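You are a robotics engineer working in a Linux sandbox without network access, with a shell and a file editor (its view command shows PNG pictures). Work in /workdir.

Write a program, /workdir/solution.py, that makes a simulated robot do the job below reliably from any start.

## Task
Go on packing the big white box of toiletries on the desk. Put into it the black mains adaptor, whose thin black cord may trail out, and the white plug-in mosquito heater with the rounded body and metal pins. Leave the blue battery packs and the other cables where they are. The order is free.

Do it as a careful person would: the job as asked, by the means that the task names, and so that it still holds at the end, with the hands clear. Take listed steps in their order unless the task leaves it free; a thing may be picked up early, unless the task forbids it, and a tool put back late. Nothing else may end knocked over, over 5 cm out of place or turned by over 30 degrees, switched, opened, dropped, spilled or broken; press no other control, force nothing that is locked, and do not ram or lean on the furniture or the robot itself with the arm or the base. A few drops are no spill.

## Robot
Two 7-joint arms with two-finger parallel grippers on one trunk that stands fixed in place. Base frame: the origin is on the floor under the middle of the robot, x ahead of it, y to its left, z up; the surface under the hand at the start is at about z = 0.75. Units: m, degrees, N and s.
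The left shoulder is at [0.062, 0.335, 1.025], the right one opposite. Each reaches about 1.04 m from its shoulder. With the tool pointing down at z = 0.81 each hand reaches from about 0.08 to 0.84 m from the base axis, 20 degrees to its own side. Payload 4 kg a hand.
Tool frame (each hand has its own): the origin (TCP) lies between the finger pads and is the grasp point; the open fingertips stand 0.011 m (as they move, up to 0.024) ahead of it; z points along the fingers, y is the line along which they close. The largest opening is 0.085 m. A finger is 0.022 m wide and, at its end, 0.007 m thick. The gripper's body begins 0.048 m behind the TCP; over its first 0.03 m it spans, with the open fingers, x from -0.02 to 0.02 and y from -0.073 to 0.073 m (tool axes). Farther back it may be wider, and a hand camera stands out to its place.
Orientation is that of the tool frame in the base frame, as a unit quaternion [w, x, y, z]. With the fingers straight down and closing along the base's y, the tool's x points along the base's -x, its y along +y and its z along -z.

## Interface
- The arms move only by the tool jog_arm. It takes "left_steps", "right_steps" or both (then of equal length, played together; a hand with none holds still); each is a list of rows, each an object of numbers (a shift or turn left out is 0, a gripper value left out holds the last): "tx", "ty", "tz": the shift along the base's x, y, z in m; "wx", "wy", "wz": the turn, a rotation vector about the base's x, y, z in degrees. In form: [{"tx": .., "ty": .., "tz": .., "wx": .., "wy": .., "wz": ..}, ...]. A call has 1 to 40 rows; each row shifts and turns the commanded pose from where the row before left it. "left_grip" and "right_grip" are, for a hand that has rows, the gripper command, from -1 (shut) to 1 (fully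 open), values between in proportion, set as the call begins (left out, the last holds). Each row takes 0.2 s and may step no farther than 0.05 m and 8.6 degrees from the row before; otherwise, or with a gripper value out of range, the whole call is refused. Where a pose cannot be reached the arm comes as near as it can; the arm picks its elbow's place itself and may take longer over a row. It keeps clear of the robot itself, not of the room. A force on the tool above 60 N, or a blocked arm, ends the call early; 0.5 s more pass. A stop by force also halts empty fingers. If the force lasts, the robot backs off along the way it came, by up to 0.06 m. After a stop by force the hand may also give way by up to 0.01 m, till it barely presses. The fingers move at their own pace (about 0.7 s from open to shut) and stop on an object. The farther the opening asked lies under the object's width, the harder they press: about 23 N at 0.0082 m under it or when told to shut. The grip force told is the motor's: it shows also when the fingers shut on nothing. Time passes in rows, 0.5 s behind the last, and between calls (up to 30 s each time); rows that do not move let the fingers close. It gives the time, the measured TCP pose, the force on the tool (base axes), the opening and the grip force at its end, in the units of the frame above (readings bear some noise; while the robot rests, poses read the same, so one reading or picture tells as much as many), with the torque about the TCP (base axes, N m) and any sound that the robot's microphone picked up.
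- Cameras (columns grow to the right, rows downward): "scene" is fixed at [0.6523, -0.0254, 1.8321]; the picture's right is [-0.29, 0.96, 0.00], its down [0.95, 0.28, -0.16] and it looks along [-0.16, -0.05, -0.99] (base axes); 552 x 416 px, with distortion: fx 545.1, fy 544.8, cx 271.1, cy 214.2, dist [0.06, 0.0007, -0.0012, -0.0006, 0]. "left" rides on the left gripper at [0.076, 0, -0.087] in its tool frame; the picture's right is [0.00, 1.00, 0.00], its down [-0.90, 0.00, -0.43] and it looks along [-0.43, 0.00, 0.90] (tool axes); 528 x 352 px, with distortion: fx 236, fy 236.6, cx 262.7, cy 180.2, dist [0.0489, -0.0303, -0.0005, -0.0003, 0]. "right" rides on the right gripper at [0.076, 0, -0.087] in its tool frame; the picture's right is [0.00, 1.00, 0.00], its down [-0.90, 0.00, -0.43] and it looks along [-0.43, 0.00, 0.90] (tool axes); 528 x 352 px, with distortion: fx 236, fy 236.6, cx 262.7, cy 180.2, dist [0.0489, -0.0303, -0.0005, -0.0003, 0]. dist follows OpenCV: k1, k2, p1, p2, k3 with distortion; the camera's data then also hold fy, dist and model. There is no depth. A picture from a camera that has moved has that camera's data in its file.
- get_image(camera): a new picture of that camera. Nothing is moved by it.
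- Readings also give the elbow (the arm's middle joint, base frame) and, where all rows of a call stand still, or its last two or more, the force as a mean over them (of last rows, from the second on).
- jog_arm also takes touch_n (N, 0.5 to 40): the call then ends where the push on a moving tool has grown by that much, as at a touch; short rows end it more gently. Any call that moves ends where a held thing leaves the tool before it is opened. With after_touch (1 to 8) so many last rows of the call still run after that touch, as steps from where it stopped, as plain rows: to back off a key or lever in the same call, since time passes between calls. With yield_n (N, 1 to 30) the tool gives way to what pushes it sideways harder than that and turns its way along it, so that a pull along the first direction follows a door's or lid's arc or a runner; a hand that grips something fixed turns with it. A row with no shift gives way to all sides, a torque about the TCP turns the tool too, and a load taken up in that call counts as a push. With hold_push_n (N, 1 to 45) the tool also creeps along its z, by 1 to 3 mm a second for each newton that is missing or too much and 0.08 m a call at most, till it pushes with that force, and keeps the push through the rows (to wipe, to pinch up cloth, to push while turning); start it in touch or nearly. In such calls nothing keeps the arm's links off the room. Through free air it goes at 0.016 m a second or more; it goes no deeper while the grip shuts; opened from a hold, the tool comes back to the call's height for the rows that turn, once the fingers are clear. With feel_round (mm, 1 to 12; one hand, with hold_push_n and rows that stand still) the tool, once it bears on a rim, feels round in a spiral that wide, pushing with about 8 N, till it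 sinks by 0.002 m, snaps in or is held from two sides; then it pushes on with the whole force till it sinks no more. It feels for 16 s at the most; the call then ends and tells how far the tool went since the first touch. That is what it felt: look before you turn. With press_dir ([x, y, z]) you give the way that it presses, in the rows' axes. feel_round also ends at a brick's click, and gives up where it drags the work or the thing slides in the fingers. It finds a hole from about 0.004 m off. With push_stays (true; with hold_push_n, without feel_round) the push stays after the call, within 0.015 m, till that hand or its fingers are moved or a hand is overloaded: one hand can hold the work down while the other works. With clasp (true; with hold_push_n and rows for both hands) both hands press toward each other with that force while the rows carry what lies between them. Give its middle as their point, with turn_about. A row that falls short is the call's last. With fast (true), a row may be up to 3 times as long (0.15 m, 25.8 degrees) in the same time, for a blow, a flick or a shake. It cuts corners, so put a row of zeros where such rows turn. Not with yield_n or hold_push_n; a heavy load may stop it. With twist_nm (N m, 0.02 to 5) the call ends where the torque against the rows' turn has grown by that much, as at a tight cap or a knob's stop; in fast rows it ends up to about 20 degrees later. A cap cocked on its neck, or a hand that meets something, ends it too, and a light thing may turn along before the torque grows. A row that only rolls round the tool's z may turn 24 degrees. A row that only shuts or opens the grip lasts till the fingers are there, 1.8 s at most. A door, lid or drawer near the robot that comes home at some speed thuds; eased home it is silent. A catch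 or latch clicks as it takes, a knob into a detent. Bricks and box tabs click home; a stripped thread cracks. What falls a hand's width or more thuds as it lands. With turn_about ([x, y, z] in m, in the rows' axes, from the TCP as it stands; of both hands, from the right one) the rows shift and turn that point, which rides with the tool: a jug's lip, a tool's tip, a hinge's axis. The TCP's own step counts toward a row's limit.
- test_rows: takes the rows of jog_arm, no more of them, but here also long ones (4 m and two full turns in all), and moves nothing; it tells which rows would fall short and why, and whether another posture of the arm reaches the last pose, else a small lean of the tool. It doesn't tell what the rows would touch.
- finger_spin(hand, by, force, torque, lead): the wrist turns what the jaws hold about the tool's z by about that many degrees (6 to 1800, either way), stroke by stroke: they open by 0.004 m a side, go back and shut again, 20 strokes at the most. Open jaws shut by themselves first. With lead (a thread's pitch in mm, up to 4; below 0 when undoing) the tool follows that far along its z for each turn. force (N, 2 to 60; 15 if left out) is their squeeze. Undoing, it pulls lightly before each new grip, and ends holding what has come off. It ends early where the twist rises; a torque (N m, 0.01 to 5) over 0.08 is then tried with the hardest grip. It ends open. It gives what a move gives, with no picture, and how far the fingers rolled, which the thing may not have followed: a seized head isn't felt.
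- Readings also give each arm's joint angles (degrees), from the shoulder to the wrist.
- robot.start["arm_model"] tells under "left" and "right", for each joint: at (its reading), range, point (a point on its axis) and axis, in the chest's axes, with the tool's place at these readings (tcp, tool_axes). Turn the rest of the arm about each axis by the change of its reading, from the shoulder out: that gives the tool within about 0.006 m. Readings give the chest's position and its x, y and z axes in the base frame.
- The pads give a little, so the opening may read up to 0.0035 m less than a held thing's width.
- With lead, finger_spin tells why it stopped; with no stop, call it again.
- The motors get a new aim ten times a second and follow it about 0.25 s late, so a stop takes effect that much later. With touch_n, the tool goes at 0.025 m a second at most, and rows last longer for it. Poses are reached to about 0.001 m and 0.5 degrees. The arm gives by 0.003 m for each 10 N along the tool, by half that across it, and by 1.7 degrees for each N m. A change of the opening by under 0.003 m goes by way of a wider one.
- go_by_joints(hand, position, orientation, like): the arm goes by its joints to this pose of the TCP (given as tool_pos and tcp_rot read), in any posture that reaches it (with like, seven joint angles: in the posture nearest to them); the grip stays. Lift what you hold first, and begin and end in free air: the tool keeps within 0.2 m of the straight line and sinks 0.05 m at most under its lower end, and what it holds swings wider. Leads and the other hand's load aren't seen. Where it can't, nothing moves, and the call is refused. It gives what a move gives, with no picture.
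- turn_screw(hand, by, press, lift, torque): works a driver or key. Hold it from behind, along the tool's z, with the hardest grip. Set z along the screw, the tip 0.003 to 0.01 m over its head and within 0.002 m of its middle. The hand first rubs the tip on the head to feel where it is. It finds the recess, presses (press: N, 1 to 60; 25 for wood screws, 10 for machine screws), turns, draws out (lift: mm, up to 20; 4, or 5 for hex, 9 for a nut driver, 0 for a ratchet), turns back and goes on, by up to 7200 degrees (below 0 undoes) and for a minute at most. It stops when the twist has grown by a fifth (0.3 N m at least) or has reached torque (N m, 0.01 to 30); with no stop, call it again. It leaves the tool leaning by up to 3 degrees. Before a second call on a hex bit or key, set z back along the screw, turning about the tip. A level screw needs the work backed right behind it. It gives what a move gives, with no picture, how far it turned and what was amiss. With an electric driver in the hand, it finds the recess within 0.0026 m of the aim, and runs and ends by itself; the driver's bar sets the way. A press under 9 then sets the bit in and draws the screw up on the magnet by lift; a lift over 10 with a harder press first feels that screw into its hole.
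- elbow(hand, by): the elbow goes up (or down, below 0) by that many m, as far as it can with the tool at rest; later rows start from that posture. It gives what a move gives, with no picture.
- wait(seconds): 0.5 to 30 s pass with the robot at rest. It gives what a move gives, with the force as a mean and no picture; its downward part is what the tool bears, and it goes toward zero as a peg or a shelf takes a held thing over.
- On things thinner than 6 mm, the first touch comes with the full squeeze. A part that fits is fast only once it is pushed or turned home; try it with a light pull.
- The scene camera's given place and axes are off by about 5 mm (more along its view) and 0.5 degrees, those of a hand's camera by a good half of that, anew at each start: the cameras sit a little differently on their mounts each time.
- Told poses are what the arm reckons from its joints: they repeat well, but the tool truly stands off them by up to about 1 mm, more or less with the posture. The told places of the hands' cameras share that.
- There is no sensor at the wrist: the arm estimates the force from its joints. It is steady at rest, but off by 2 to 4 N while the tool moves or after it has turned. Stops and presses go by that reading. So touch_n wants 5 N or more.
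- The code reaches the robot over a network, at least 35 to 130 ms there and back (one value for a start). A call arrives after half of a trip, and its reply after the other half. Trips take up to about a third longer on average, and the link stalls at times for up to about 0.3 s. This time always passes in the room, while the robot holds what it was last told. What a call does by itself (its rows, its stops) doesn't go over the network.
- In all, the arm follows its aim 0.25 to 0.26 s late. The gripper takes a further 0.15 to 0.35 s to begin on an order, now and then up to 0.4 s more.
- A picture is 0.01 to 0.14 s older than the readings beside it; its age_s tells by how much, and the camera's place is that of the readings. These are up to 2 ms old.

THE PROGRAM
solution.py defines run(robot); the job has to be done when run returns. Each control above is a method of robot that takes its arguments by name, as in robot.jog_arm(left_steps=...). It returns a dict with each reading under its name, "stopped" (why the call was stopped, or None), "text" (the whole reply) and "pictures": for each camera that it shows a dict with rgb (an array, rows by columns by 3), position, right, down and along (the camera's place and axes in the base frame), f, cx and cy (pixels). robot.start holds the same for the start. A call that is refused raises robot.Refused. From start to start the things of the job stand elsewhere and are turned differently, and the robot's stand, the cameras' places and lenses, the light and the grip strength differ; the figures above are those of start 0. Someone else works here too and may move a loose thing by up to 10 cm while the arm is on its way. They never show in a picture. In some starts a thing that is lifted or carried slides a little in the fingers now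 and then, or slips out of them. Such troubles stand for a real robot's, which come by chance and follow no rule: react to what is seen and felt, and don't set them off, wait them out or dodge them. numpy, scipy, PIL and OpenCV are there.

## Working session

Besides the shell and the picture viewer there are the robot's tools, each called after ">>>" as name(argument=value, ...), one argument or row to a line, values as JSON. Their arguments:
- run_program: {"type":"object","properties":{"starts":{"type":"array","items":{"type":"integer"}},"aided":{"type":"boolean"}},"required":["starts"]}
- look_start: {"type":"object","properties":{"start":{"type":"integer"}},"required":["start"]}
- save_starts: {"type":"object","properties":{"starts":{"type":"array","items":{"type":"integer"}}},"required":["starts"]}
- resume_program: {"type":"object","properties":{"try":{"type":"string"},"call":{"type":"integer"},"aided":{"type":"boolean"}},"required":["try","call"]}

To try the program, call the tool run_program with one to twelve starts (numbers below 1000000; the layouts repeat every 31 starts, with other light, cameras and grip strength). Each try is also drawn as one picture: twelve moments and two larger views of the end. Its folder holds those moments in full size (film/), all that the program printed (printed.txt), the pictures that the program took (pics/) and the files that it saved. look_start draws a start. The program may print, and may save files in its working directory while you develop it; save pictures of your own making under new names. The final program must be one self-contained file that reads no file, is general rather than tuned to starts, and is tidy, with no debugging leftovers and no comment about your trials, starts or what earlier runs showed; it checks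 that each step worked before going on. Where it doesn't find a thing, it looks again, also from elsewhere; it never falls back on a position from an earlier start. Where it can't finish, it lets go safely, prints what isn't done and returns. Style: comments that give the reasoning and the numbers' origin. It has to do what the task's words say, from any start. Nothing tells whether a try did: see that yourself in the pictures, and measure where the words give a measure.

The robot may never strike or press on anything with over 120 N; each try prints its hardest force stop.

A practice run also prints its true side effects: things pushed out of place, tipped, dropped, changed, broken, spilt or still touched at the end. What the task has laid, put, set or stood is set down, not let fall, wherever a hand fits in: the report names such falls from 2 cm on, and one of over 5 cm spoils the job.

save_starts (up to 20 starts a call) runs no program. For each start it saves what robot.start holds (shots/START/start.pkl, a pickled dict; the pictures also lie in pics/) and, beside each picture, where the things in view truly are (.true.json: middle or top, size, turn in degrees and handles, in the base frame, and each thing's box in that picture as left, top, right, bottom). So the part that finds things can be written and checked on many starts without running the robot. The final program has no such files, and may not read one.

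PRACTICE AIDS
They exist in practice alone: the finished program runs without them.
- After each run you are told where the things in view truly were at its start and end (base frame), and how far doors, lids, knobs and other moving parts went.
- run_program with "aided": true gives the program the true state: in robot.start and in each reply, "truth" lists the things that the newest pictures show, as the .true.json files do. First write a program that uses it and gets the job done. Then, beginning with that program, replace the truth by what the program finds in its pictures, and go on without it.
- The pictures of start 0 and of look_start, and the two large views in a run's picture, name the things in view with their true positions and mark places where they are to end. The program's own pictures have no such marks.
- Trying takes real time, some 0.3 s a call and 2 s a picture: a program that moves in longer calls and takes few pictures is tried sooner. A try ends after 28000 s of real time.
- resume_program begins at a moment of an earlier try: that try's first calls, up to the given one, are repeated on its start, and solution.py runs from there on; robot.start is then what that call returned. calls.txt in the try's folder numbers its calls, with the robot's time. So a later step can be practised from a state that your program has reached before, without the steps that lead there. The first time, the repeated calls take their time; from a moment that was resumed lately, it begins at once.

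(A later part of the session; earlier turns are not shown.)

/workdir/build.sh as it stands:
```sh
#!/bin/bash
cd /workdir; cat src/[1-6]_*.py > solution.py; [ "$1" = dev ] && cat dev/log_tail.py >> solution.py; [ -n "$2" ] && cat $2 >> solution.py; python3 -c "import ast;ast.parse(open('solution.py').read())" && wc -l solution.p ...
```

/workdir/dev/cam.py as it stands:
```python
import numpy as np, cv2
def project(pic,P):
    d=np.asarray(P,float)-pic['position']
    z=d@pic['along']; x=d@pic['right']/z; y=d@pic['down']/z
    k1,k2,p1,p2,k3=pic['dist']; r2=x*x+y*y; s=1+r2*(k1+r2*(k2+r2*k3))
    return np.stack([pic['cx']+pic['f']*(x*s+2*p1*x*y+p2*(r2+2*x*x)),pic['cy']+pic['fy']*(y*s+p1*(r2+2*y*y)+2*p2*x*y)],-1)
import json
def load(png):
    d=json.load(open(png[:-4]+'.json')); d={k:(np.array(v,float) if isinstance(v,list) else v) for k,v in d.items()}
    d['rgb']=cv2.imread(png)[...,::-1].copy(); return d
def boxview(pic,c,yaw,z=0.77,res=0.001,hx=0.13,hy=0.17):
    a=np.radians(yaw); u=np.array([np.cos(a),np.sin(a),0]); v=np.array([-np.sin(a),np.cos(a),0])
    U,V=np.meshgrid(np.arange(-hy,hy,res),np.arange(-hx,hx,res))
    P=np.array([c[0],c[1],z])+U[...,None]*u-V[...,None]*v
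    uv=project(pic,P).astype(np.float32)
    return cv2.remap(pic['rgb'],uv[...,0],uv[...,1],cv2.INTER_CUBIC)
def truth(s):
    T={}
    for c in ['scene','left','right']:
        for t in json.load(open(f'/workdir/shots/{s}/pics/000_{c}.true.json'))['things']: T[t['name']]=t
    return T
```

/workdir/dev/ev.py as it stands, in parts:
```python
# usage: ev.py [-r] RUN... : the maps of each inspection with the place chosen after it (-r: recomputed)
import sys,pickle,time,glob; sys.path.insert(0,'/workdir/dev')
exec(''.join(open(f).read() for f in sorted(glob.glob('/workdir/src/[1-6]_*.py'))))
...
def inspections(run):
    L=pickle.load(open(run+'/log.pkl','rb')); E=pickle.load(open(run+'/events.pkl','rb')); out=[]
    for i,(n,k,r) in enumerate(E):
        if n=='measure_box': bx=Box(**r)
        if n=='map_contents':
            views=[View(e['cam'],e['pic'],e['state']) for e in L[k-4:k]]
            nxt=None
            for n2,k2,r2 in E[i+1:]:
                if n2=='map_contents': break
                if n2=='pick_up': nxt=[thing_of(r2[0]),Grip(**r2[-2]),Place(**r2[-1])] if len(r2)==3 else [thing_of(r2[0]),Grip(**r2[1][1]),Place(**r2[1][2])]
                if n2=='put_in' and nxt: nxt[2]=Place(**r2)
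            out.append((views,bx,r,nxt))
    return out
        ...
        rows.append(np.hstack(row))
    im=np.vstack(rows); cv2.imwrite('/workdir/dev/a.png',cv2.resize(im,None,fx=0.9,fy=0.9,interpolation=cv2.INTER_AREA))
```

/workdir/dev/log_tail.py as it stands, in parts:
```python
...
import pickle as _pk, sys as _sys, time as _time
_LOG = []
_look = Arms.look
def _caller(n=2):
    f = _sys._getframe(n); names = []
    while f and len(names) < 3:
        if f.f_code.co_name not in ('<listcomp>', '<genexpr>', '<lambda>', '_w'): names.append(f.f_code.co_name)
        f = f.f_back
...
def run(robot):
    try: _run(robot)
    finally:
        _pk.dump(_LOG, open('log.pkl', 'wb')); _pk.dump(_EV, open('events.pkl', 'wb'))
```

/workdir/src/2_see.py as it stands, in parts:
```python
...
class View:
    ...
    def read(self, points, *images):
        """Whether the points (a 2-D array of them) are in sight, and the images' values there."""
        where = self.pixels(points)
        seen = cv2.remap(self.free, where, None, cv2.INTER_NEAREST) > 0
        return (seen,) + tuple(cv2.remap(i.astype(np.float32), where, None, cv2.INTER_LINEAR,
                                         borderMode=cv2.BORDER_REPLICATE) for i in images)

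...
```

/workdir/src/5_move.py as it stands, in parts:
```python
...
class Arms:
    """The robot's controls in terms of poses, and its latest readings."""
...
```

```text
   pic 18 left go_down_to<pick_up<try_packing
 * see_again Thing(mains adaptor L0 [ 0.514 -0.134] -148 s=0.75)
     75.6 l 10 sink<go_down_to<pick_up                [ 0.4943 -0.1458  0.7791] y212 p25 w0.0665 g0 F[0.7, 0.4, 1.2] 
     77.4 l  1 set_opening<pick_up<try_packing        [ 0.4946 -0.1462  0.7799] y212 p25 w0.0428 g34 F[0.1, 0.0, 1.0] 
     79.6 l  8 rise<pick_up<try_packing               [ 0.4952 -0.1454  0.9395] y212 p25 w0.0428 g33 F[-0.9, 0.3, -0.8] 
 * pick_up [Thing(mains adaptor L0 [ 0.514 -0.134] -148 s=0.75), Plan(1.85 Grip(left t0 p25 aside 0.000 open 0.066 c=0.00) Place([ 0.06  -0.051] 90 h=0.020 c=1.85))]
     82.9 l 10 travel<put_in<try_packing              [0.7903 0.0795 0.9411] y182 p25 w0.0432 g33 F[-0.4, -0.2, -1.3] 
   pic 19 left put_in<try_packing<run
 * box Box([0.7655 0.0165] 92.3 s=0.86) True
     89.8 l 27 sink<land<put_in                       [0.7915 0.0795 0.8137] y183 p25 w0.0432 g33 F[0.9, 1.3, 0.8] 
     91.5 l 19 sink<land<put_in                       [0.7924 0.0766 0.8124] y182 p25 w0.0432 g33 F[-0.1, -1.5, 0.5] stopped in row 6 (left hand): the force on the tool changed 
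     92.7 l  1 set_opening<let_go<put_in              [0.7918 0.0772 0.8113] y182 p25 w0.0553 g0 F[0.3, -1.0, -0.9] 
     94.7 l  7 rise<let_go<put_in                     [0.7915 0.0772 0.9402] y182 p25 w0.0553 g0 F[0.6, 0.6, -0.7] 
 * put_in Place([ 0.06  -0.051] 90 h=0.020 c=1.85)
   pic 20 left try_packing<run<run
 * dark_body_at True
The mains adaptor lies in the box.
     98.2 l 14 travel<park<run                        [0.3792 0.4394 1.1004] y130 p35 w0.0553 g0 F[0.6, -0.9, -1.5]

start 28: the program ran to its end; ended at 95 s after 52 calls; force stops 0; side effects: none; picture: runs/011_start28/film.png
truly, at the start (base frame, m): black mains adaptor middle [0.564, -0.144, 0.765], turned -92.0 degrees; big white box middle [0.787, -0.047, 0.812], turned 94.0 degrees; white plug-in mosquito heater middle [0.58, 0.158, 0.764], turned -90.0 degrees; black cord of the mains adaptor middle [0.474, -0.147, 0.756]
truly, at the end (base frame, m): black mains adaptor middle [0.833, -0.004, 0.796], turned 101.0 degrees; big white box middle [0.787, -0.047, 0.812], turned 95.0 degrees; white plug-in mosquito heater middle [0.829, -0.011, 0.767], turned 103.0 degrees
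sk<try_packing
 * box Box([ 0.7857 -0.048 ] 94.4 s=0.65) True
 * find_thing Thing(mains adaptor L0 [ 0.566 -0.132] -148 s=0.90)
 * ranked_plans [Plan(2.95 Grip(left t0 p40 aside 0.000 open 0.066 c=0.40) Place([ 0.048 -0.057] 90 h=0.028 c=2.55)), Plan(3.12 Grip(right t0 p40 aside 0.000 open 0.066 c=0.57) Place([ 0.048 -0.057] 90 h=0.028 c=2.55))]
     63.5 l+15 travel<choose<pick_up                  [ 0.5448 -0.145   0.9403] y212 p40 w0.0664 g0 F[-1.3, 4.9, 0.4] 
 * can_follow True
 * choose Plan(2.95 Grip(left t0 p40 aside 0.000 open 0.066 c=0.40) Place([ 0.048 -0.057] 90 h=0.028 c=2.55))
   pic 15 left go_down_to<pick_up<try_packing
 * box Box([ 0.7837 -0.0505] 94.6 s=0.69) True
 * see_again Thing(mains adaptor L0 [ 0.563 -0.134] -148 s=0.82)
     69.4 l 25 sink<go_down_to<pick_up                [ 0.5406 -0.1474  0.8223] y212 p40 w0.0664 g0 F[-0.2, -1.4, 2.0] 
   pic 16 left go_down_to<pick_up<try_packing
 * see_again Thing(mains adaptor L0 [ 0.565 -0.133] -148 s=0.74)
     72.1 l 10 sink<go_down_to<pick_up                [ 0.5432 -0.147   0.7795] y212 p40 w0.0664 g0 F[0.5, 1.0, -1.8] 
     73.9 l  1 set_opening<pick_up<try_packing        [ 0.5431 -0.1471  0.7797] y212 p40 w0.0429 g39 F[-0.2, -0.2, -2.3] 
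     76.2 l  8 rise<pick_up<try_packing               [ 0.543  -0.1471  0.9402] y212 p40 w0.0429 g40 F[1.7, 2.4, -2.8] 
 * pick_up [Thing(mains adaptor L0 [ 0.565 -0.133] -148 s=0.74), Plan(2.95 Grip(left t0 p40 aside 0.000 open 0.066 c=0.40) Place([ 0.048 -0.057] 90 h=0.028 c=2.55))]
     79.1 l  8 travel<put_in<try_packing              [ 0.8107 -0.001   0.9402] y185 p40 w0.0431 g39 F[0.7, 2.6, -3.7] 
   pic 17 left put_in<try_packing<run
 * box Box([ 0.7847 -0.0475] 94.4 s=0.84) True
     85.5 l 25 sink<land<put_in                       [0.8132 0.0038 0.8232] y184 p40 w0.0431 g39 F[-0.8, -2.3, -1.1] 
     88.4 l 24 sink<land<put_in                       [0.8124 0.0023 0.8106] y185 p40 w0.0431 g39 F[0.4, -0.5, 0.6] stopped in row 12 (left hand): the force on the tool changed
     89.5 l  1 set_opening<let_go<put_in              [0.8124 0.0023 0.8105] y185 p40 w0.0552 g0 F[0.8, 0.9, 0.6] 
     91.4 l  7 rise<let_go<put_in                     [0.8117 0.0025 0.9403] y185 p40 w0.0552 g0 F[0.9, 0.7, 0.9] 
 * put_in Place([ 0.048 -0.057] 90 h=0.028 c=2.55)
   pic 18 left try_packing<run<run
 * dark_body_at True
The mains adaptor lies in the box.
     95.5 l 16 travel<park<run                        [0.3795 0.44   1.0991] y130 p35 w0.0552 g0 F[1.0, 0.5, 1.2]

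start 29: the program ran to its end; ended at 93 s after 53 calls; force stops 0; side effects: brush carton does not stay where it was left; picture: runs/011_start29/film.png
truly, at the start (base frame, m): black mains adaptor middle [0.564, -0.194, 0.765], turned -92.0 degrees; big white box middle [0.789, -0.123, 0.812], turned -79.0 degrees; white plug-in mosquito heater middle [0.58, 0.108, 0.764], turned -90.0 degrees
truly, at the end (base frame, m): black mains adaptor middle [0.809, -0.075, 0.784], turned 103.0 degrees; big white box middle [0.789, -0.123, 0.812], turned -79.0 degrees; white plug-in mosquito heater middle [0.802, -0.172, 0.769], turned -29.0 degrees
17 ] 100.9 s=0.75) True
 * find_thing Thing(mains adaptor L0 [ 0.564 -0.185] -150 s=0.90)
 * ranked_plans [Plan(3.64 Grip(right t0 p25 aside 0.000 open 0.066 c=0.00) Place([ 0.048 -0.027] 120 h=0.018 c=3.64)), Plan(4.76 Grip(right t0 p40 aside 0.000 open 0.066 c=0.76) Place([ 0.066 -0.039] 135 h=0.026 c=4.00))]
 * can_follow True
 * choose Plan(3.64 Grip(right t0 p25 aside 0.000 open 0.066 c=0.00) Place([ 0.048 -0.027] 120 h=0.018 c=3.64))
     62.3 r  3 travel<go_down_to<pick_up              [ 0.5441 -0.1972  0.9402] y-150 p25 w0.0665 g0 F[0.8, -0.8, 0.3] 
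   pic 16 right go_down_to<pick_up<try_packing
 * box Box([ 0.785 -0.124] 101.3 s=0.54) True
 * see_again Thing(mains adaptor L0 [ 0.564 -0.185] -148 s=0.90)
     68.2 r 25 sink<go_down_to<pick_up                [ 0.5447 -0.1968  0.8246] y-148 p25 w0.0665 g0 F[0.3, 0.8, 1.0] 
   pic 17 right go_down_to<pick_up<try_packing
 * see_again Thing(mains adaptor L0 [ 0.564 -0.185] -148 s=0.73)
     71.2 r 11 sink<go_down_to<pick_up                [ 0.5451 -0.197   0.7801] y-148 p25 w0.0665 g0 F[-0.4, 0.1, -0.1] 
     73.3 r  1 set_opening<pick_up<try_packing        [ 0.545  -0.1973  0.7803] y-148 p25 w0.0427 g28 F[-0.2, 0.7, 2.7] 
     75.6 r  8 rise<pick_up<try_packing               [ 0.5448 -0.1973  0.9391] y-148 p25 w0.0430 g27 F[0.0, 1.1, -1.3] 
 * pick_up [Thing(mains adaptor L0 [ 0.564 -0.185] -148 s=0.73), Plan(3.64 Grip(right t0 p25 aside 0.000 open 0.066 c=0.00) Place([ 0.048 -0.027] 120 h=0.018 c=3.64))]
     77.6 r  7 travel<put_in<try_packing              [ 0.7841 -0.0867  0.9392] y-139 p25 w0.0430 g27 F[-1.1, -0.4, -0.9] 
   pic 18 right put_in<try_packing<run
 * box Box([ 0.788  -0.1235] 101.3 s=0.99) True
     83.8 r 27 sink<land<put_in                       [ 0.7887 -0.0862  0.8123] y-139 p25 w0.0430 g27 F[1.1, 0.8, -1.5] 
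     86.2 r 18 sink<land<put_in                       [ 0.7878 -0.0869  0.8061] y-138 p25 w0.0430 g27 F[0.1, 0.0, 0.0] stopped in row 9 (right hand): the force on the tool changed
     87.4 r  1 set_opening<let_go<put_in              [ 0.7877 -0.0867  0.8057] y-138 p25 w0.0556 g0 F[0.6, -0.7, 0.3] 
     89.5 r  7 rise<let_go<put_in                     [ 0.7872 -0.0864  0.9406] y-138 p25 w0.0556 g0 F[0.3, 0.9, -1.5] 
 * put_in Place([ 0.048 -0.027] 120 h=0.018 c=3.64)
   pic 19 right try_packing<run<run
 * dark_body_at True
The mains adaptor lies in the box.
     93.0 r 14 travel<park<run                        [ 0.3806 -0.4398  1.1005] y-130 p35 w0.0556 g0 F[0.0, -0.5, -0.2]

start 31: the program ran to its end; ended at 92 s after 52 calls; force stops 0; side effects: lotion does not stay where it was left; heater does not stay where it was left; adaptor does not stay where it was left; picture: runs/011_start31/film.png
truly, at the start (base frame, m): black mains adaptor middle [0.514, -0.144, 0.765], turned -92.0 degrees; big white box middle [0.723, -0.128, 0.812], turned 80.0 degrees; white plug-in mosquito heater middle [0.53, 0.158, 0.764], turned -90.0 degrees; black cord of the mains adaptor middle [0.424, -0.147, 0.756]; barrel plug of the mains adaptor middle [0.512, -0.353, 0.754], turned -169.0 degrees; white carton of cotton buds middle [0.632, -0.211, 0.765], turned 80.0 degrees; white carton of thread middle [0.633, -0.246, 0.762], turned 79.0 degrees; small yellow pack of plasters middle [0.627, -0.106, 0.759], turned 78.0 degrees
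truly, at the end (base frame, m): black mains adaptor middle [0.758, -0.198, 0.779], turned -88.0 degrees; big white box middle [0.7, -0.107, 0.815], turned 89.0 degrees; white plug-in mosquito heater middle [0.726, -0.066, 0.77], turned -91.0 degrees; black cord of the mains adaptor middle [0.658, -0.242, 0.82]; barrel plug of the mains adaptor middle [0.642, -0.295, 0.764], turned 100.0 degrees
3 -0.135 ] 81.5 s=0.63) True
 * find_thing Thing(mains adaptor L0 [ 0.518 -0.135] -148 s=0.90)
 * ranked_plans [Plan(2.13 Grip(right t0 p25 aside 0.000 open 0.066 c=0.00) Place([-0.06  -0.051] 75 h=0.026 c=2.13)), Plan(2.53 Grip(right t0 p10 aside 0.000 open 0.066 c=0.38) Place([-0.06  -0.051] 75 h=0.026 c=2.16))]
 * can_follow True
 * choose Plan(2.13 Grip(right t0 p25 aside 0.000 open 0.066 c=0.00) Place([-0.06  -0.051] 75 h=0.026 c=2.13))
     60.7 r  3 travel<go_down_to<pick_up              [ 0.4993 -0.1472  0.9398] y-148 p25 w0.0664 g0 F[2.6, -1.3, 0.0] 
   pic 15 right go_down_to<pick_up<try_packing
 * box Box([ 0.7108 -0.1345] 81.3 s=0.49) True
 * see_again Thing(mains adaptor L0 [ 0.517 -0.136] -150 s=0.88)
     66.5 r 25 sink<go_down_to<pick_up                [ 0.4975 -0.1481  0.8248] y-150 p25 w0.0664 g0 F[-1.7, 0.2, -2.2] 
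   pic 16 right go_down_to<pick_up<try_packing
 * see_again Thing(mains adaptor L0 [ 0.517 -0.135] -148 s=0.74)
     69.5 r 11 sink<go_down_to<pick_up                [ 0.4975 -0.147   0.7799] y-148 p25 w0.0664 g0 F[0.5, 1.3, 0.7] 
     71.3 r  1 set_opening<pick_up<try_packing        [ 0.4975 -0.1468  0.7802] y-148 p25 w0.0432 g28 F[-0.8, 0.9, 1.2] 
     73.7 r  8 rise<pick_up<try_packing               [ 0.4966 -0.1463  0.9403] y-148 p25 w0.0428 g29 F[1.0, 1.3, 0.6] 
 * pick_up [Thing(mains adaptor L0 [ 0.517 -0.135] -148 s=0.74), Plan(2.13 Grip(right t0 p25 aside 0.000 open 0.066 c=0.00) Place([-0.06  -0.051] 75 h=0.026 c=2.13))]
     75.8 r  8 travel<put_in<try_packing              [ 0.7319 -0.1919  0.94  ] y-204 p25 w0.0432 g28 F[-0.6, 0.9, -0.3] 
   pic 17 right put_in<try_packing<run
 * box Box([ 0.7098 -0.132 ] 83.2 s=1.00) True
     81.5 r 25 sink<land<put_in                       [ 0.7318 -0.19    0.8197] y-202 p25 w0.0432 g29 F[-0.7, -1.1, -0.8] 
     84.7 r 22 sink<land<put_in                       [ 0.7328 -0.1887  0.8031] y-201 p25 w0.0432 g29 F[-0.2, 0.5, 0.0] stopped in row 13 (right hand): the force on the tool change
     85.8 r  1 set_opening<let_go<put_in              [ 0.7327 -0.1889  0.8032] y-201 p25 w0.0556 g0 F[-2.7, 1.9, -0.3] 
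     87.8 r  7 rise<let_go<put_in                     [ 0.732  -0.1891  0.9393] y-201 p25 w0.0556 g0 F[-1.3, 1.7, 0.1] 
 * put_in Place([-0.06  -0.051] 75 h=0.026 c=2.13)
   pic 18 right try_packing<run<run
 * dark_body_at True
The mains adaptor lies in the box.
     91.6 r 12 travel<park<run                        [ 0.3806 -0.4394  1.1003] y-130 p35 w0.0556 g0 F[1.0, 0.6, 1.0]

start 33: the program ran to its end; ended at 96 s after 52 calls; force stops 0; side effects: none; picture: runs/011_start33/film.png
truly, at the start (base frame, m): black mains adaptor middle [0.514, -0.144, 0.765], turned -92.0 degrees; big white box middle [0.745, 0.031, 0.812], turned -84.0 degrees; white plug-in mosquito heater middle [0.53, 0.158, 0.764], turned -90.0 degrees; black cord of the mains adaptor middle [0.424, -0.147, 0.756]; barrel plug of the mains adaptor middle [0.512, -0.353, 0.754], turned -169.0 degrees; cap of the body lotion tube middle [0.658, -0.063, 0.767], turned -83.0 degrees; white carton of cotton pads middle [0.66, 0.156, 0.762], turned -84.0 degrees
truly, at the end (base frame, m): black mains adaptor middle [0.757, 0.094, 0.79], turned -74.0 degrees; big white box middle [0.745, 0.031, 0.812], turned -84.0 degrees; white plug-in mosquito heater middle [0.759, -0.051, 0.778], turned 77.0 degrees
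aptor L0 [ 0.517 -0.133] -150 s=0.85)
 * ranked_plans [Plan(1.96 Grip(left t0 p25 aside 0.000 open 0.066 c=0.00) Place([ 0.078 -0.021] 120 h=0.024 c=1.96)), Plan(2.10 Grip(left t0 p40 aside 0.000 open 0.066 c=0.38) Place([ 0.084 -0.051] 120 h=0.024 c=1.73))]
     65.5 l+15 travel<choose<pick_up                  [ 0.4968 -0.1446  0.9382] y210 p25 w0.0664 g0 F[1.0, -3.4, 2.1] 
 * can_follow True
 * choose Plan(1.96 Grip(left t0 p25 aside 0.000 open 0.066 c=0.00) Place([ 0.078 -0.021] 120 h=0.024 c=1.96))
   pic 14 left go_down_to<pick_up<try_packing
 * box Box([0.7425 0.0288] 96.3 s=0.14) False
   pic 15 scene check_box<go_down_to<pick_up
 * box Box([0.7425 0.0278] 96.4 s=0.80) True
 * see_again Thing(mains adaptor L0 [ 0.516 -0.135] -148 s=0.83)
     71.4 l 24 sink<go_down_to<pick_up                [ 0.4968 -0.1472  0.8262] y212 p25 w0.0664 g0 F[2.7, 2.5, -1.7] 
   pic 16 left go_down_to<pick_up<try_packing
 * see_again Thing(mains adaptor L0 [ 0.516 -0.135] -148 s=0.77)
     74.3 l 11 sink<go_down_to<pick_up                [ 0.4968 -0.1468  0.7793] y212 p25 w0.0664 g0 F[-2.5, 0.7, 0.0] 
     76.0 l  1 set_opening<pick_up<try_packing        [ 0.4965 -0.1468  0.7795] y212 p25 w0.0432 g38 F[-2.4, 0.0, -1.6] 
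     78.2 l  8 rise<pick_up<try_packing               [ 0.4964 -0.147   0.9403] y212 p25 w0.0432 g39 F[-2.6, -1.2, -2.3] 
 * pick_up [Thing(mains adaptor L0 [ 0.516 -0.135] -148 s=0.77), Plan(1.96 Grip(left t0 p25 aside 0.000 open 0.066 c=0.00) Place([ 0.078 -0.021] 120 h=0.024 c=1.96))]
     80.7 l  9 travel<put_in<try_packing              [0.7392 0.0961 0.9399] y216 p25 w0.0432 g38 F[-2.0, -0.5, 0.3] 
   pic 17 left put_in<try_packing<run
 * box Box([0.7435 0.0268] 96.0 s=0.86) True
     86.6 l 26 sink<land<put_in                       [0.7374 0.0924 0.8169] y216 p25 w0.0432 g38 F[-1.8, -0.4, -2.3] 
     88.8 l 20 sink<land<put_in                       [0.7379 0.0933 0.8101] y216 p25 w0.0432 g38 F[-0.4, 0.7, 1.0] stopped in row 8 (left hand): the force on the tool changed 
     90.0 l  1 set_opening<let_go<put_in              [0.7379 0.0934 0.81  ] y216 p25 w0.0552 g0 F[0.0, 0.8, 0.4] 
     91.9 l  7 rise<let_go<put_in                     [0.7377 0.0927 0.9401] y216 p25 w0.0552 g0 F[1.2, 0.8, 0.6] 
 * put_in Place([ 0.078 -0.021] 120 h=0.024 c=1.96)
   pic 18 left try_packing<run<run
 * dark_body_at True
The mains adaptor lies in the box.
     95.8 l 13 travel<park<run                        [0.38   0.4398 1.1001] y130 p35 w0.0552 g0 F[0.9, -0.6, 1.1]

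start 36: the program ran to its end; ended at 96 s after 51 calls; force stops 0; side effects: none; picture: runs/011_start36/film.png
truly, at the start (base frame, m): black mains adaptor middle [0.564, -0.094, 0.765], turned -92.0 degrees; big white box middle [0.772, 0.017, 0.812], turned -96.0 degrees; white plug-in mosquito heater middle [0.58, 0.208, 0.764], turned -90.0 degrees; black cord of the mains adaptor middle [0.474, -0.097, 0.756]; barrel plug of the mains adaptor middle [0.562, -0.303, 0.754], turned -169.0 degrees; cap of the body lotion tube middle [0.667, -0.057, 0.767], turned -95.0 degrees
truly, at the end (base frame, m): black mains adaptor middle [0.805, 0.075, 0.787], turned -87.0 degrees; big white box middle [0.773, 0.023, 0.812], turned -96.0 degrees; white plug-in mosquito heater middle [0.793, -0.09, 0.787], turned -141.0 degrees
esk<try_packing
 * box Box([0.7717 0.019 ] 84.3 s=0.83) True
 * find_thing Thing(mains adaptor L0 [ 0.567 -0.084] -150 s=0.90)
 * ranked_plans [Plan(1.97 Grip(left t0 p25 aside 0.000 open 0.066 c=0.00) Place([ 0.066 -0.033] 105 h=0.020 c=1.97)), Plan(2.01 Grip(right t0 p40 aside 0.000 open 0.066 c=0.38) Place([ 0.084 -0.051] 135 h=0.024 c=1.63))]
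     65.3 l+14 travel<choose<pick_up                  [ 0.5474 -0.0951  0.9395] y210 p25 w0.0665 g0 F[-0.3, -1.0, -2.2] 
 * can_follow True
 * choose Plan(1.97 Grip(left t0 p25 aside 0.000 open 0.066 c=0.00) Place([ 0.066 -0.033] 105 h=0.020 c=1.97))
   pic 14 left go_down_to<pick_up<try_packing
 * box Box([0.7717 0.017 ] 84.1 s=0.65) True
 * see_again Thing(mains adaptor L0 [ 0.567 -0.085] -150 s=0.86)
     71.3 l 25 sink<go_down_to<pick_up                [ 0.5466 -0.0957  0.8246] y210 p25 w0.0665 g0 F[-1.0, 0.6, -0.6] 
   pic 15 left go_down_to<pick_up<try_packing
 * see_again Thing(mains adaptor L0 [ 0.568 -0.084] -150 s=0.73)
     74.2 l 11 sink<go_down_to<pick_up                [ 0.5488 -0.0955  0.7792] y210 p25 w0.0665 g0 F[0.8, 1.5, 1.1] 
     76.1 l  1 set_opening<pick_up<try_packing        [ 0.5491 -0.0959  0.7799] y210 p25 w0.0437 g28 F[1.3, 1.6, 0.6] 
     78.3 l  8 rise<pick_up<try_packing               [ 0.5485 -0.0956  0.9403] y210 p25 w0.0427 g29 F[0.0, 0.9, -1.4] 
 * pick_up [Thing(mains adaptor L0 [ 0.568 -0.084] -150 s=0.73), Plan(1.97 Grip(left t0 p25 aside 0.000 open 0.066 c=0.00) Place([ 0.066 -0.033] 105 h=0.020 c=1.97))]
     80.5 l  8 travel<put_in<try_packing              [0.789  0.076  0.9393] y189 p25 w0.0427 g28 F[0.3, 0.0, -1.4] 
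   pic 16 left put_in<try_packing<run
 * box Box([0.7747 0.022 ] 84.1 s=0.90) True
     86.6 l 27 sink<land<put_in                       [0.7913 0.0798 0.8144] y189 p25 w0.0427 g28 F[0.1, 1.1, 0.6] 
     88.6 l 19 sink<land<put_in                       [0.7926 0.0801 0.8128] y189 p25 w0.0427 g29 F[0.1, -0.9, -0.4] stopped in row 7 (left hand): the force on the tool changed 
     90.1 l  1 set_opening<let_go<put_in              [0.7921 0.0808 0.8123] y189 p25 w0.0552 g0 F[-1.1, -0.1, -1.8] 
     92.0 l  7 rise<let_go<put_in                     [0.7918 0.0811 0.9397] y189 p25 w0.0552 g0 F[0.0, -0.2, -0.7] 
 * put_in Place([ 0.066 -0.033] 105 h=0.020 c=1.97)
   pic 17 left try_packing<run<run
 * dark_body_at True
The mains adaptor lies in the box.
     96.2 l 14 travel<park<run                        [0.3796 0.4394 1.0997] y130 p35 w0.0552 g0 F[1.7, -1.0, -1.3]
```

View /workdir/runs/011_start31/film.png

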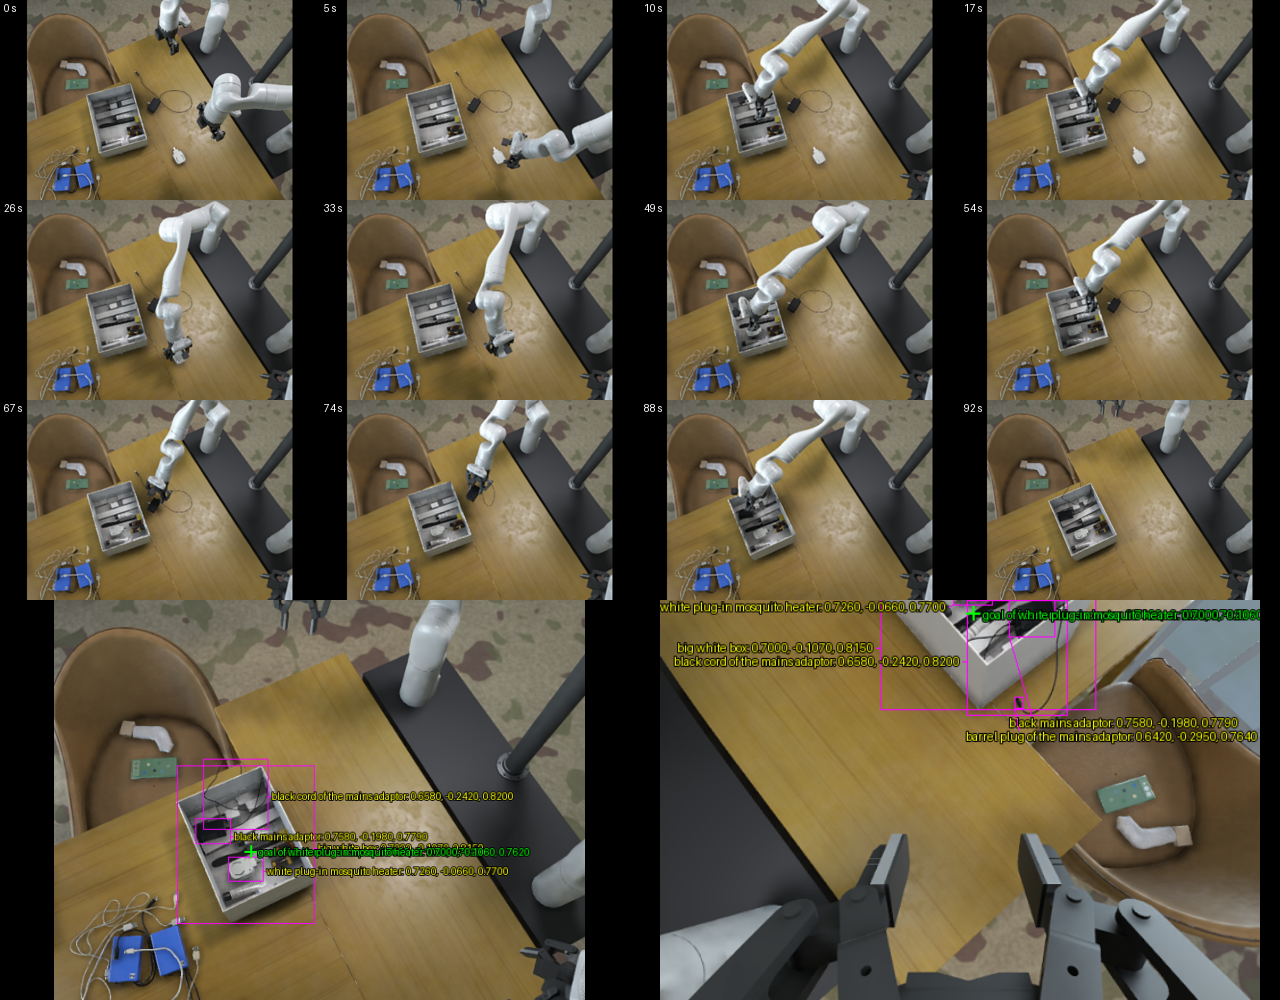

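```bash
cd /workdir && cat dev/ev.py; cat > dev/boxseq.py <<'E'
# top-down crops of the box from every picture of a run, with the time
import sys,pickle,glob; sys.path.insert(0,'/workdir/dev')
exec(''.join(open(f).read() for f in sorted(glob.glob('/workdir/src/[1-4]_*.py'))))
from cam import boxview
rows=[]
for r in sys.argv[1:]:
    L=pickle.load(open(r+'/log.pkl','rb')); E=pickle.load(open(r+'/events.pkl','rb'))
    b=[e[2] for e in E if e[0]=='measure_box'][0]; ims=[]
    for i,l in enumerate(L):
        p=dict(l['pic']); p={k:(np.array(v) if isinstance(v,list) else v) for k,v in p.items()}
        if l['cam']!='scene' and np.linalg.norm(np.array(p['position'][:2])-b['xy'])>0.16: continue
        im=boxview(p,b['xy'],b['yaw'],0.77,0.001,0.12,0.16)[...,::-1]
        im=np.clip(im*(170/np.percentile(im,80)),0,255).astype(np.uint8).copy()
        cv2.putText(im,'%s #%d %.0fs'%(r.split('start')[-1],i,l['state']['time_s']),(3,14),0,0.5,(0,0,255),2); ims.append(im)
    while len(ims)%6: ims.append(ims[0]*0)
    rows+=[np.hstack(ims[i:i+6]) for i in range(0,len(ims),6)]
cv2.imwrite('dev/a.png',np.vstack(rows))
E
python3 dev/boxseq.py runs/011_start31 runs/011_start29
```

```text
# usage: ev.py [-r] RUN... : the maps of each inspection with the place chosen after it (-r: recomputed)
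import sys,pickle,time,glob; sys.path.insert(0,'/workdir/dev')
exec(''.join(open(f).read() for f in sorted(glob.glob('/workdir/src/[1-6]_*.py'))))
from tcont import show,rot
from tplan import draw
def thing_of(d):
    k=HEATER if d['kind']==HEATER.name else ADAPTOR
    return Thing(k,k.lies[d['lie']],d['xy'],d['yaw'],d['score'])
def inspections(run):
    L=pickle.load(open(run+'/log.pkl','rb')); E=pickle.load(open(run+'/events.pkl','rb')); out=[]
    for i,(n,k,r) in enumerate(E):
        if n=='measure_box': bx=Box(**r)
        if n=='map_contents':
            views=[View(e['cam'],e['pic'],e['state']) for e in L[k-4:k]]
            nxt=None
            for n2,k2,r2 in E[i+1:]:
                if n2=='map_contents': break
                if n2=='pick_up': nxt=[thing_of(r2[0]),Grip(**r2[-2]),Place(**r2[-1])] if len(r2)==3 else [thing_of(r2[0]),Grip(**r2[1][1]),Place(**r2[1][2])]
                if n2=='put_in' and nxt: nxt[2]=Place(**r2)
            out.append((views,bx,r,nxt))
    return out
if __name__=='__main__':
    redo='-r' in sys.argv; rows=[]
    for run in [a for a in sys.argv[1:] if a[0]!='-']:
        row=[]
        I=inspections(run)
        for j,(views,bx,r,nxt) in enumerate(I[:2]+I[-1:] if len(I)>2 else I):
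            bx=measure_box(views,bx); c=map_contents(views,bx) if redo else Contents(**r)
            ims=show(views,bx,c,2)
            if nxt:
                draw(ims,*nxt)
                if redo:
                    t=time.time(); later=Thing(ADAPTOR,ADAPTOR.lies[0],np.array([0.54,-0.13]),180.,1) if nxt[0].kind is HEATER else None
                    P=plans_leaving_room(c,bx,nxt[0],later); draw(ims,nxt[0],*P[0][1:],(0,255,255)); print(run,P[0].grip[:3],P[0].place,time.time()-t)
            ims=[rot(i) for i in ims]
            cv2.putText(ims[0],run[-11:]+(' %.1f'%nxt[2].cost if nxt else ''),(3,14),0,0.5,(0,0,255),1)
            row+=ims if j<2 else ims[:1]
        while len(row)<7: row.append(row[0]*0)
        rows.append(np.hstack(row))
    im=np.vstack(rows); cv2.imwrite('/workdir/dev/a.png',cv2.resize(im,None,fx=0.9,fy=0.9,interpolation=cv2.INTER_AREA))
```

View /workdir/dev/a.png

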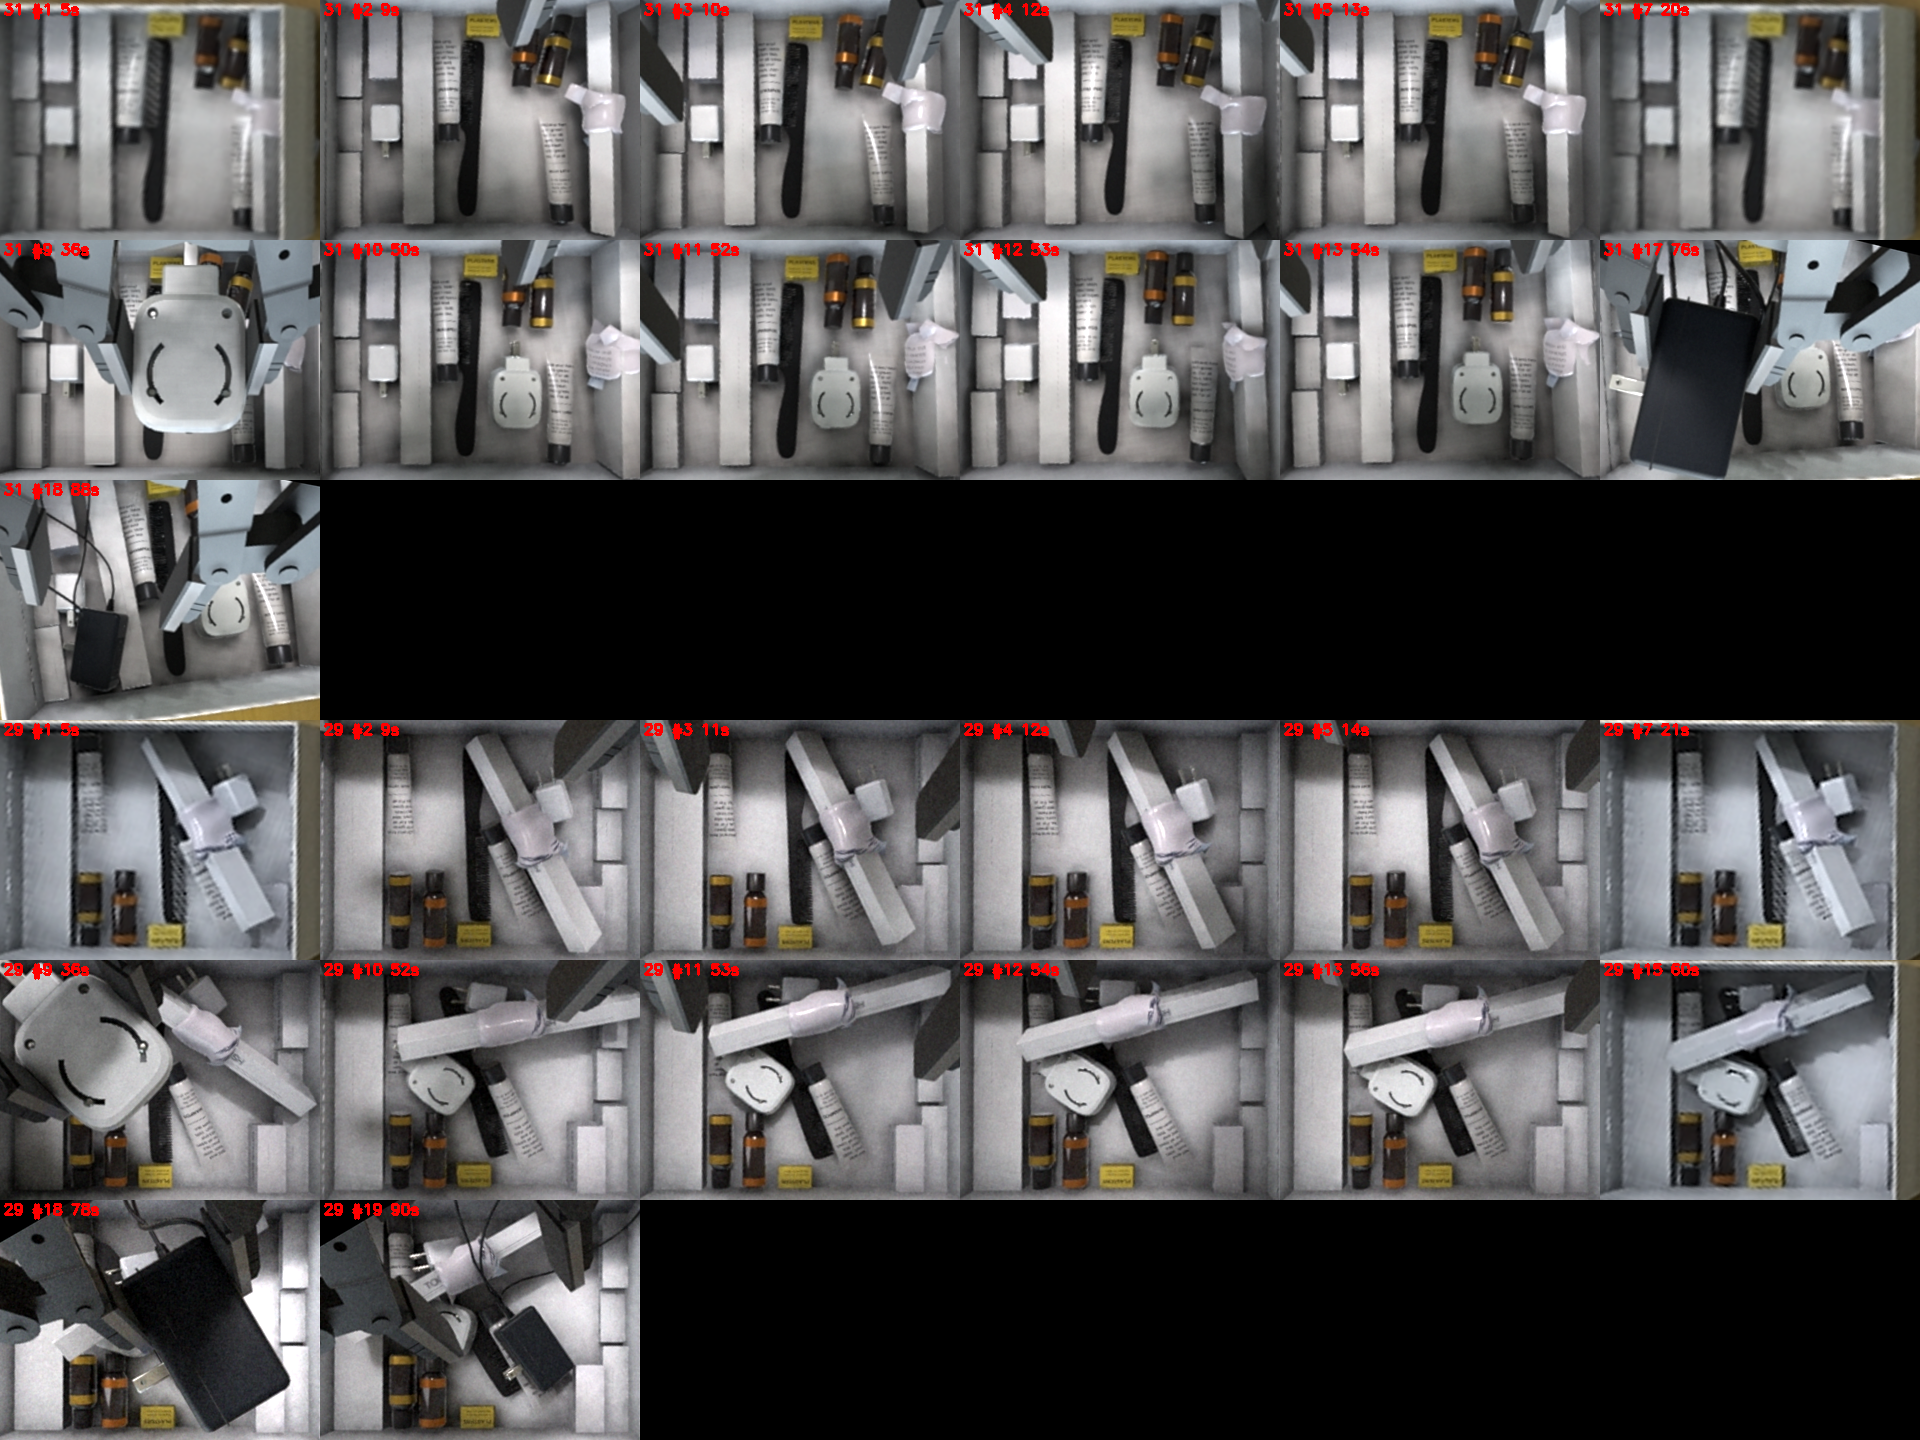

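```bash
cd /workdir && grep -l "Setback\|not seen\|Not done" runs/011*/printed.txt; python3 - <<'E'
s=open('dev/log_tail.py').read()
s=s.replace("_LOG = []\n","""_LOG = []
_TXT = []
_print = print
def _say(*a): _TXT.append(' '.join(str(x) for x in a))
def print(*a): _say(*a); _print(*a)
""",1)
head,tail=s.split("_look = Arms.look",1)
tail=tail.replace("print(","_say(")
tail=tail.replace("_pk.dump(_LOG, open('log.pkl', 'wb'));","open('log.txt', 'w').write('\\n'.join(_TXT) + '\\n'); _pk.dump(_LOG, open('log.pkl', 'wb'));")
open('dev/log_tail.py','w').write(head+"_look = Arms.look"+tail)
E
./build.sh dev
```

```text
1103 solution.py
```

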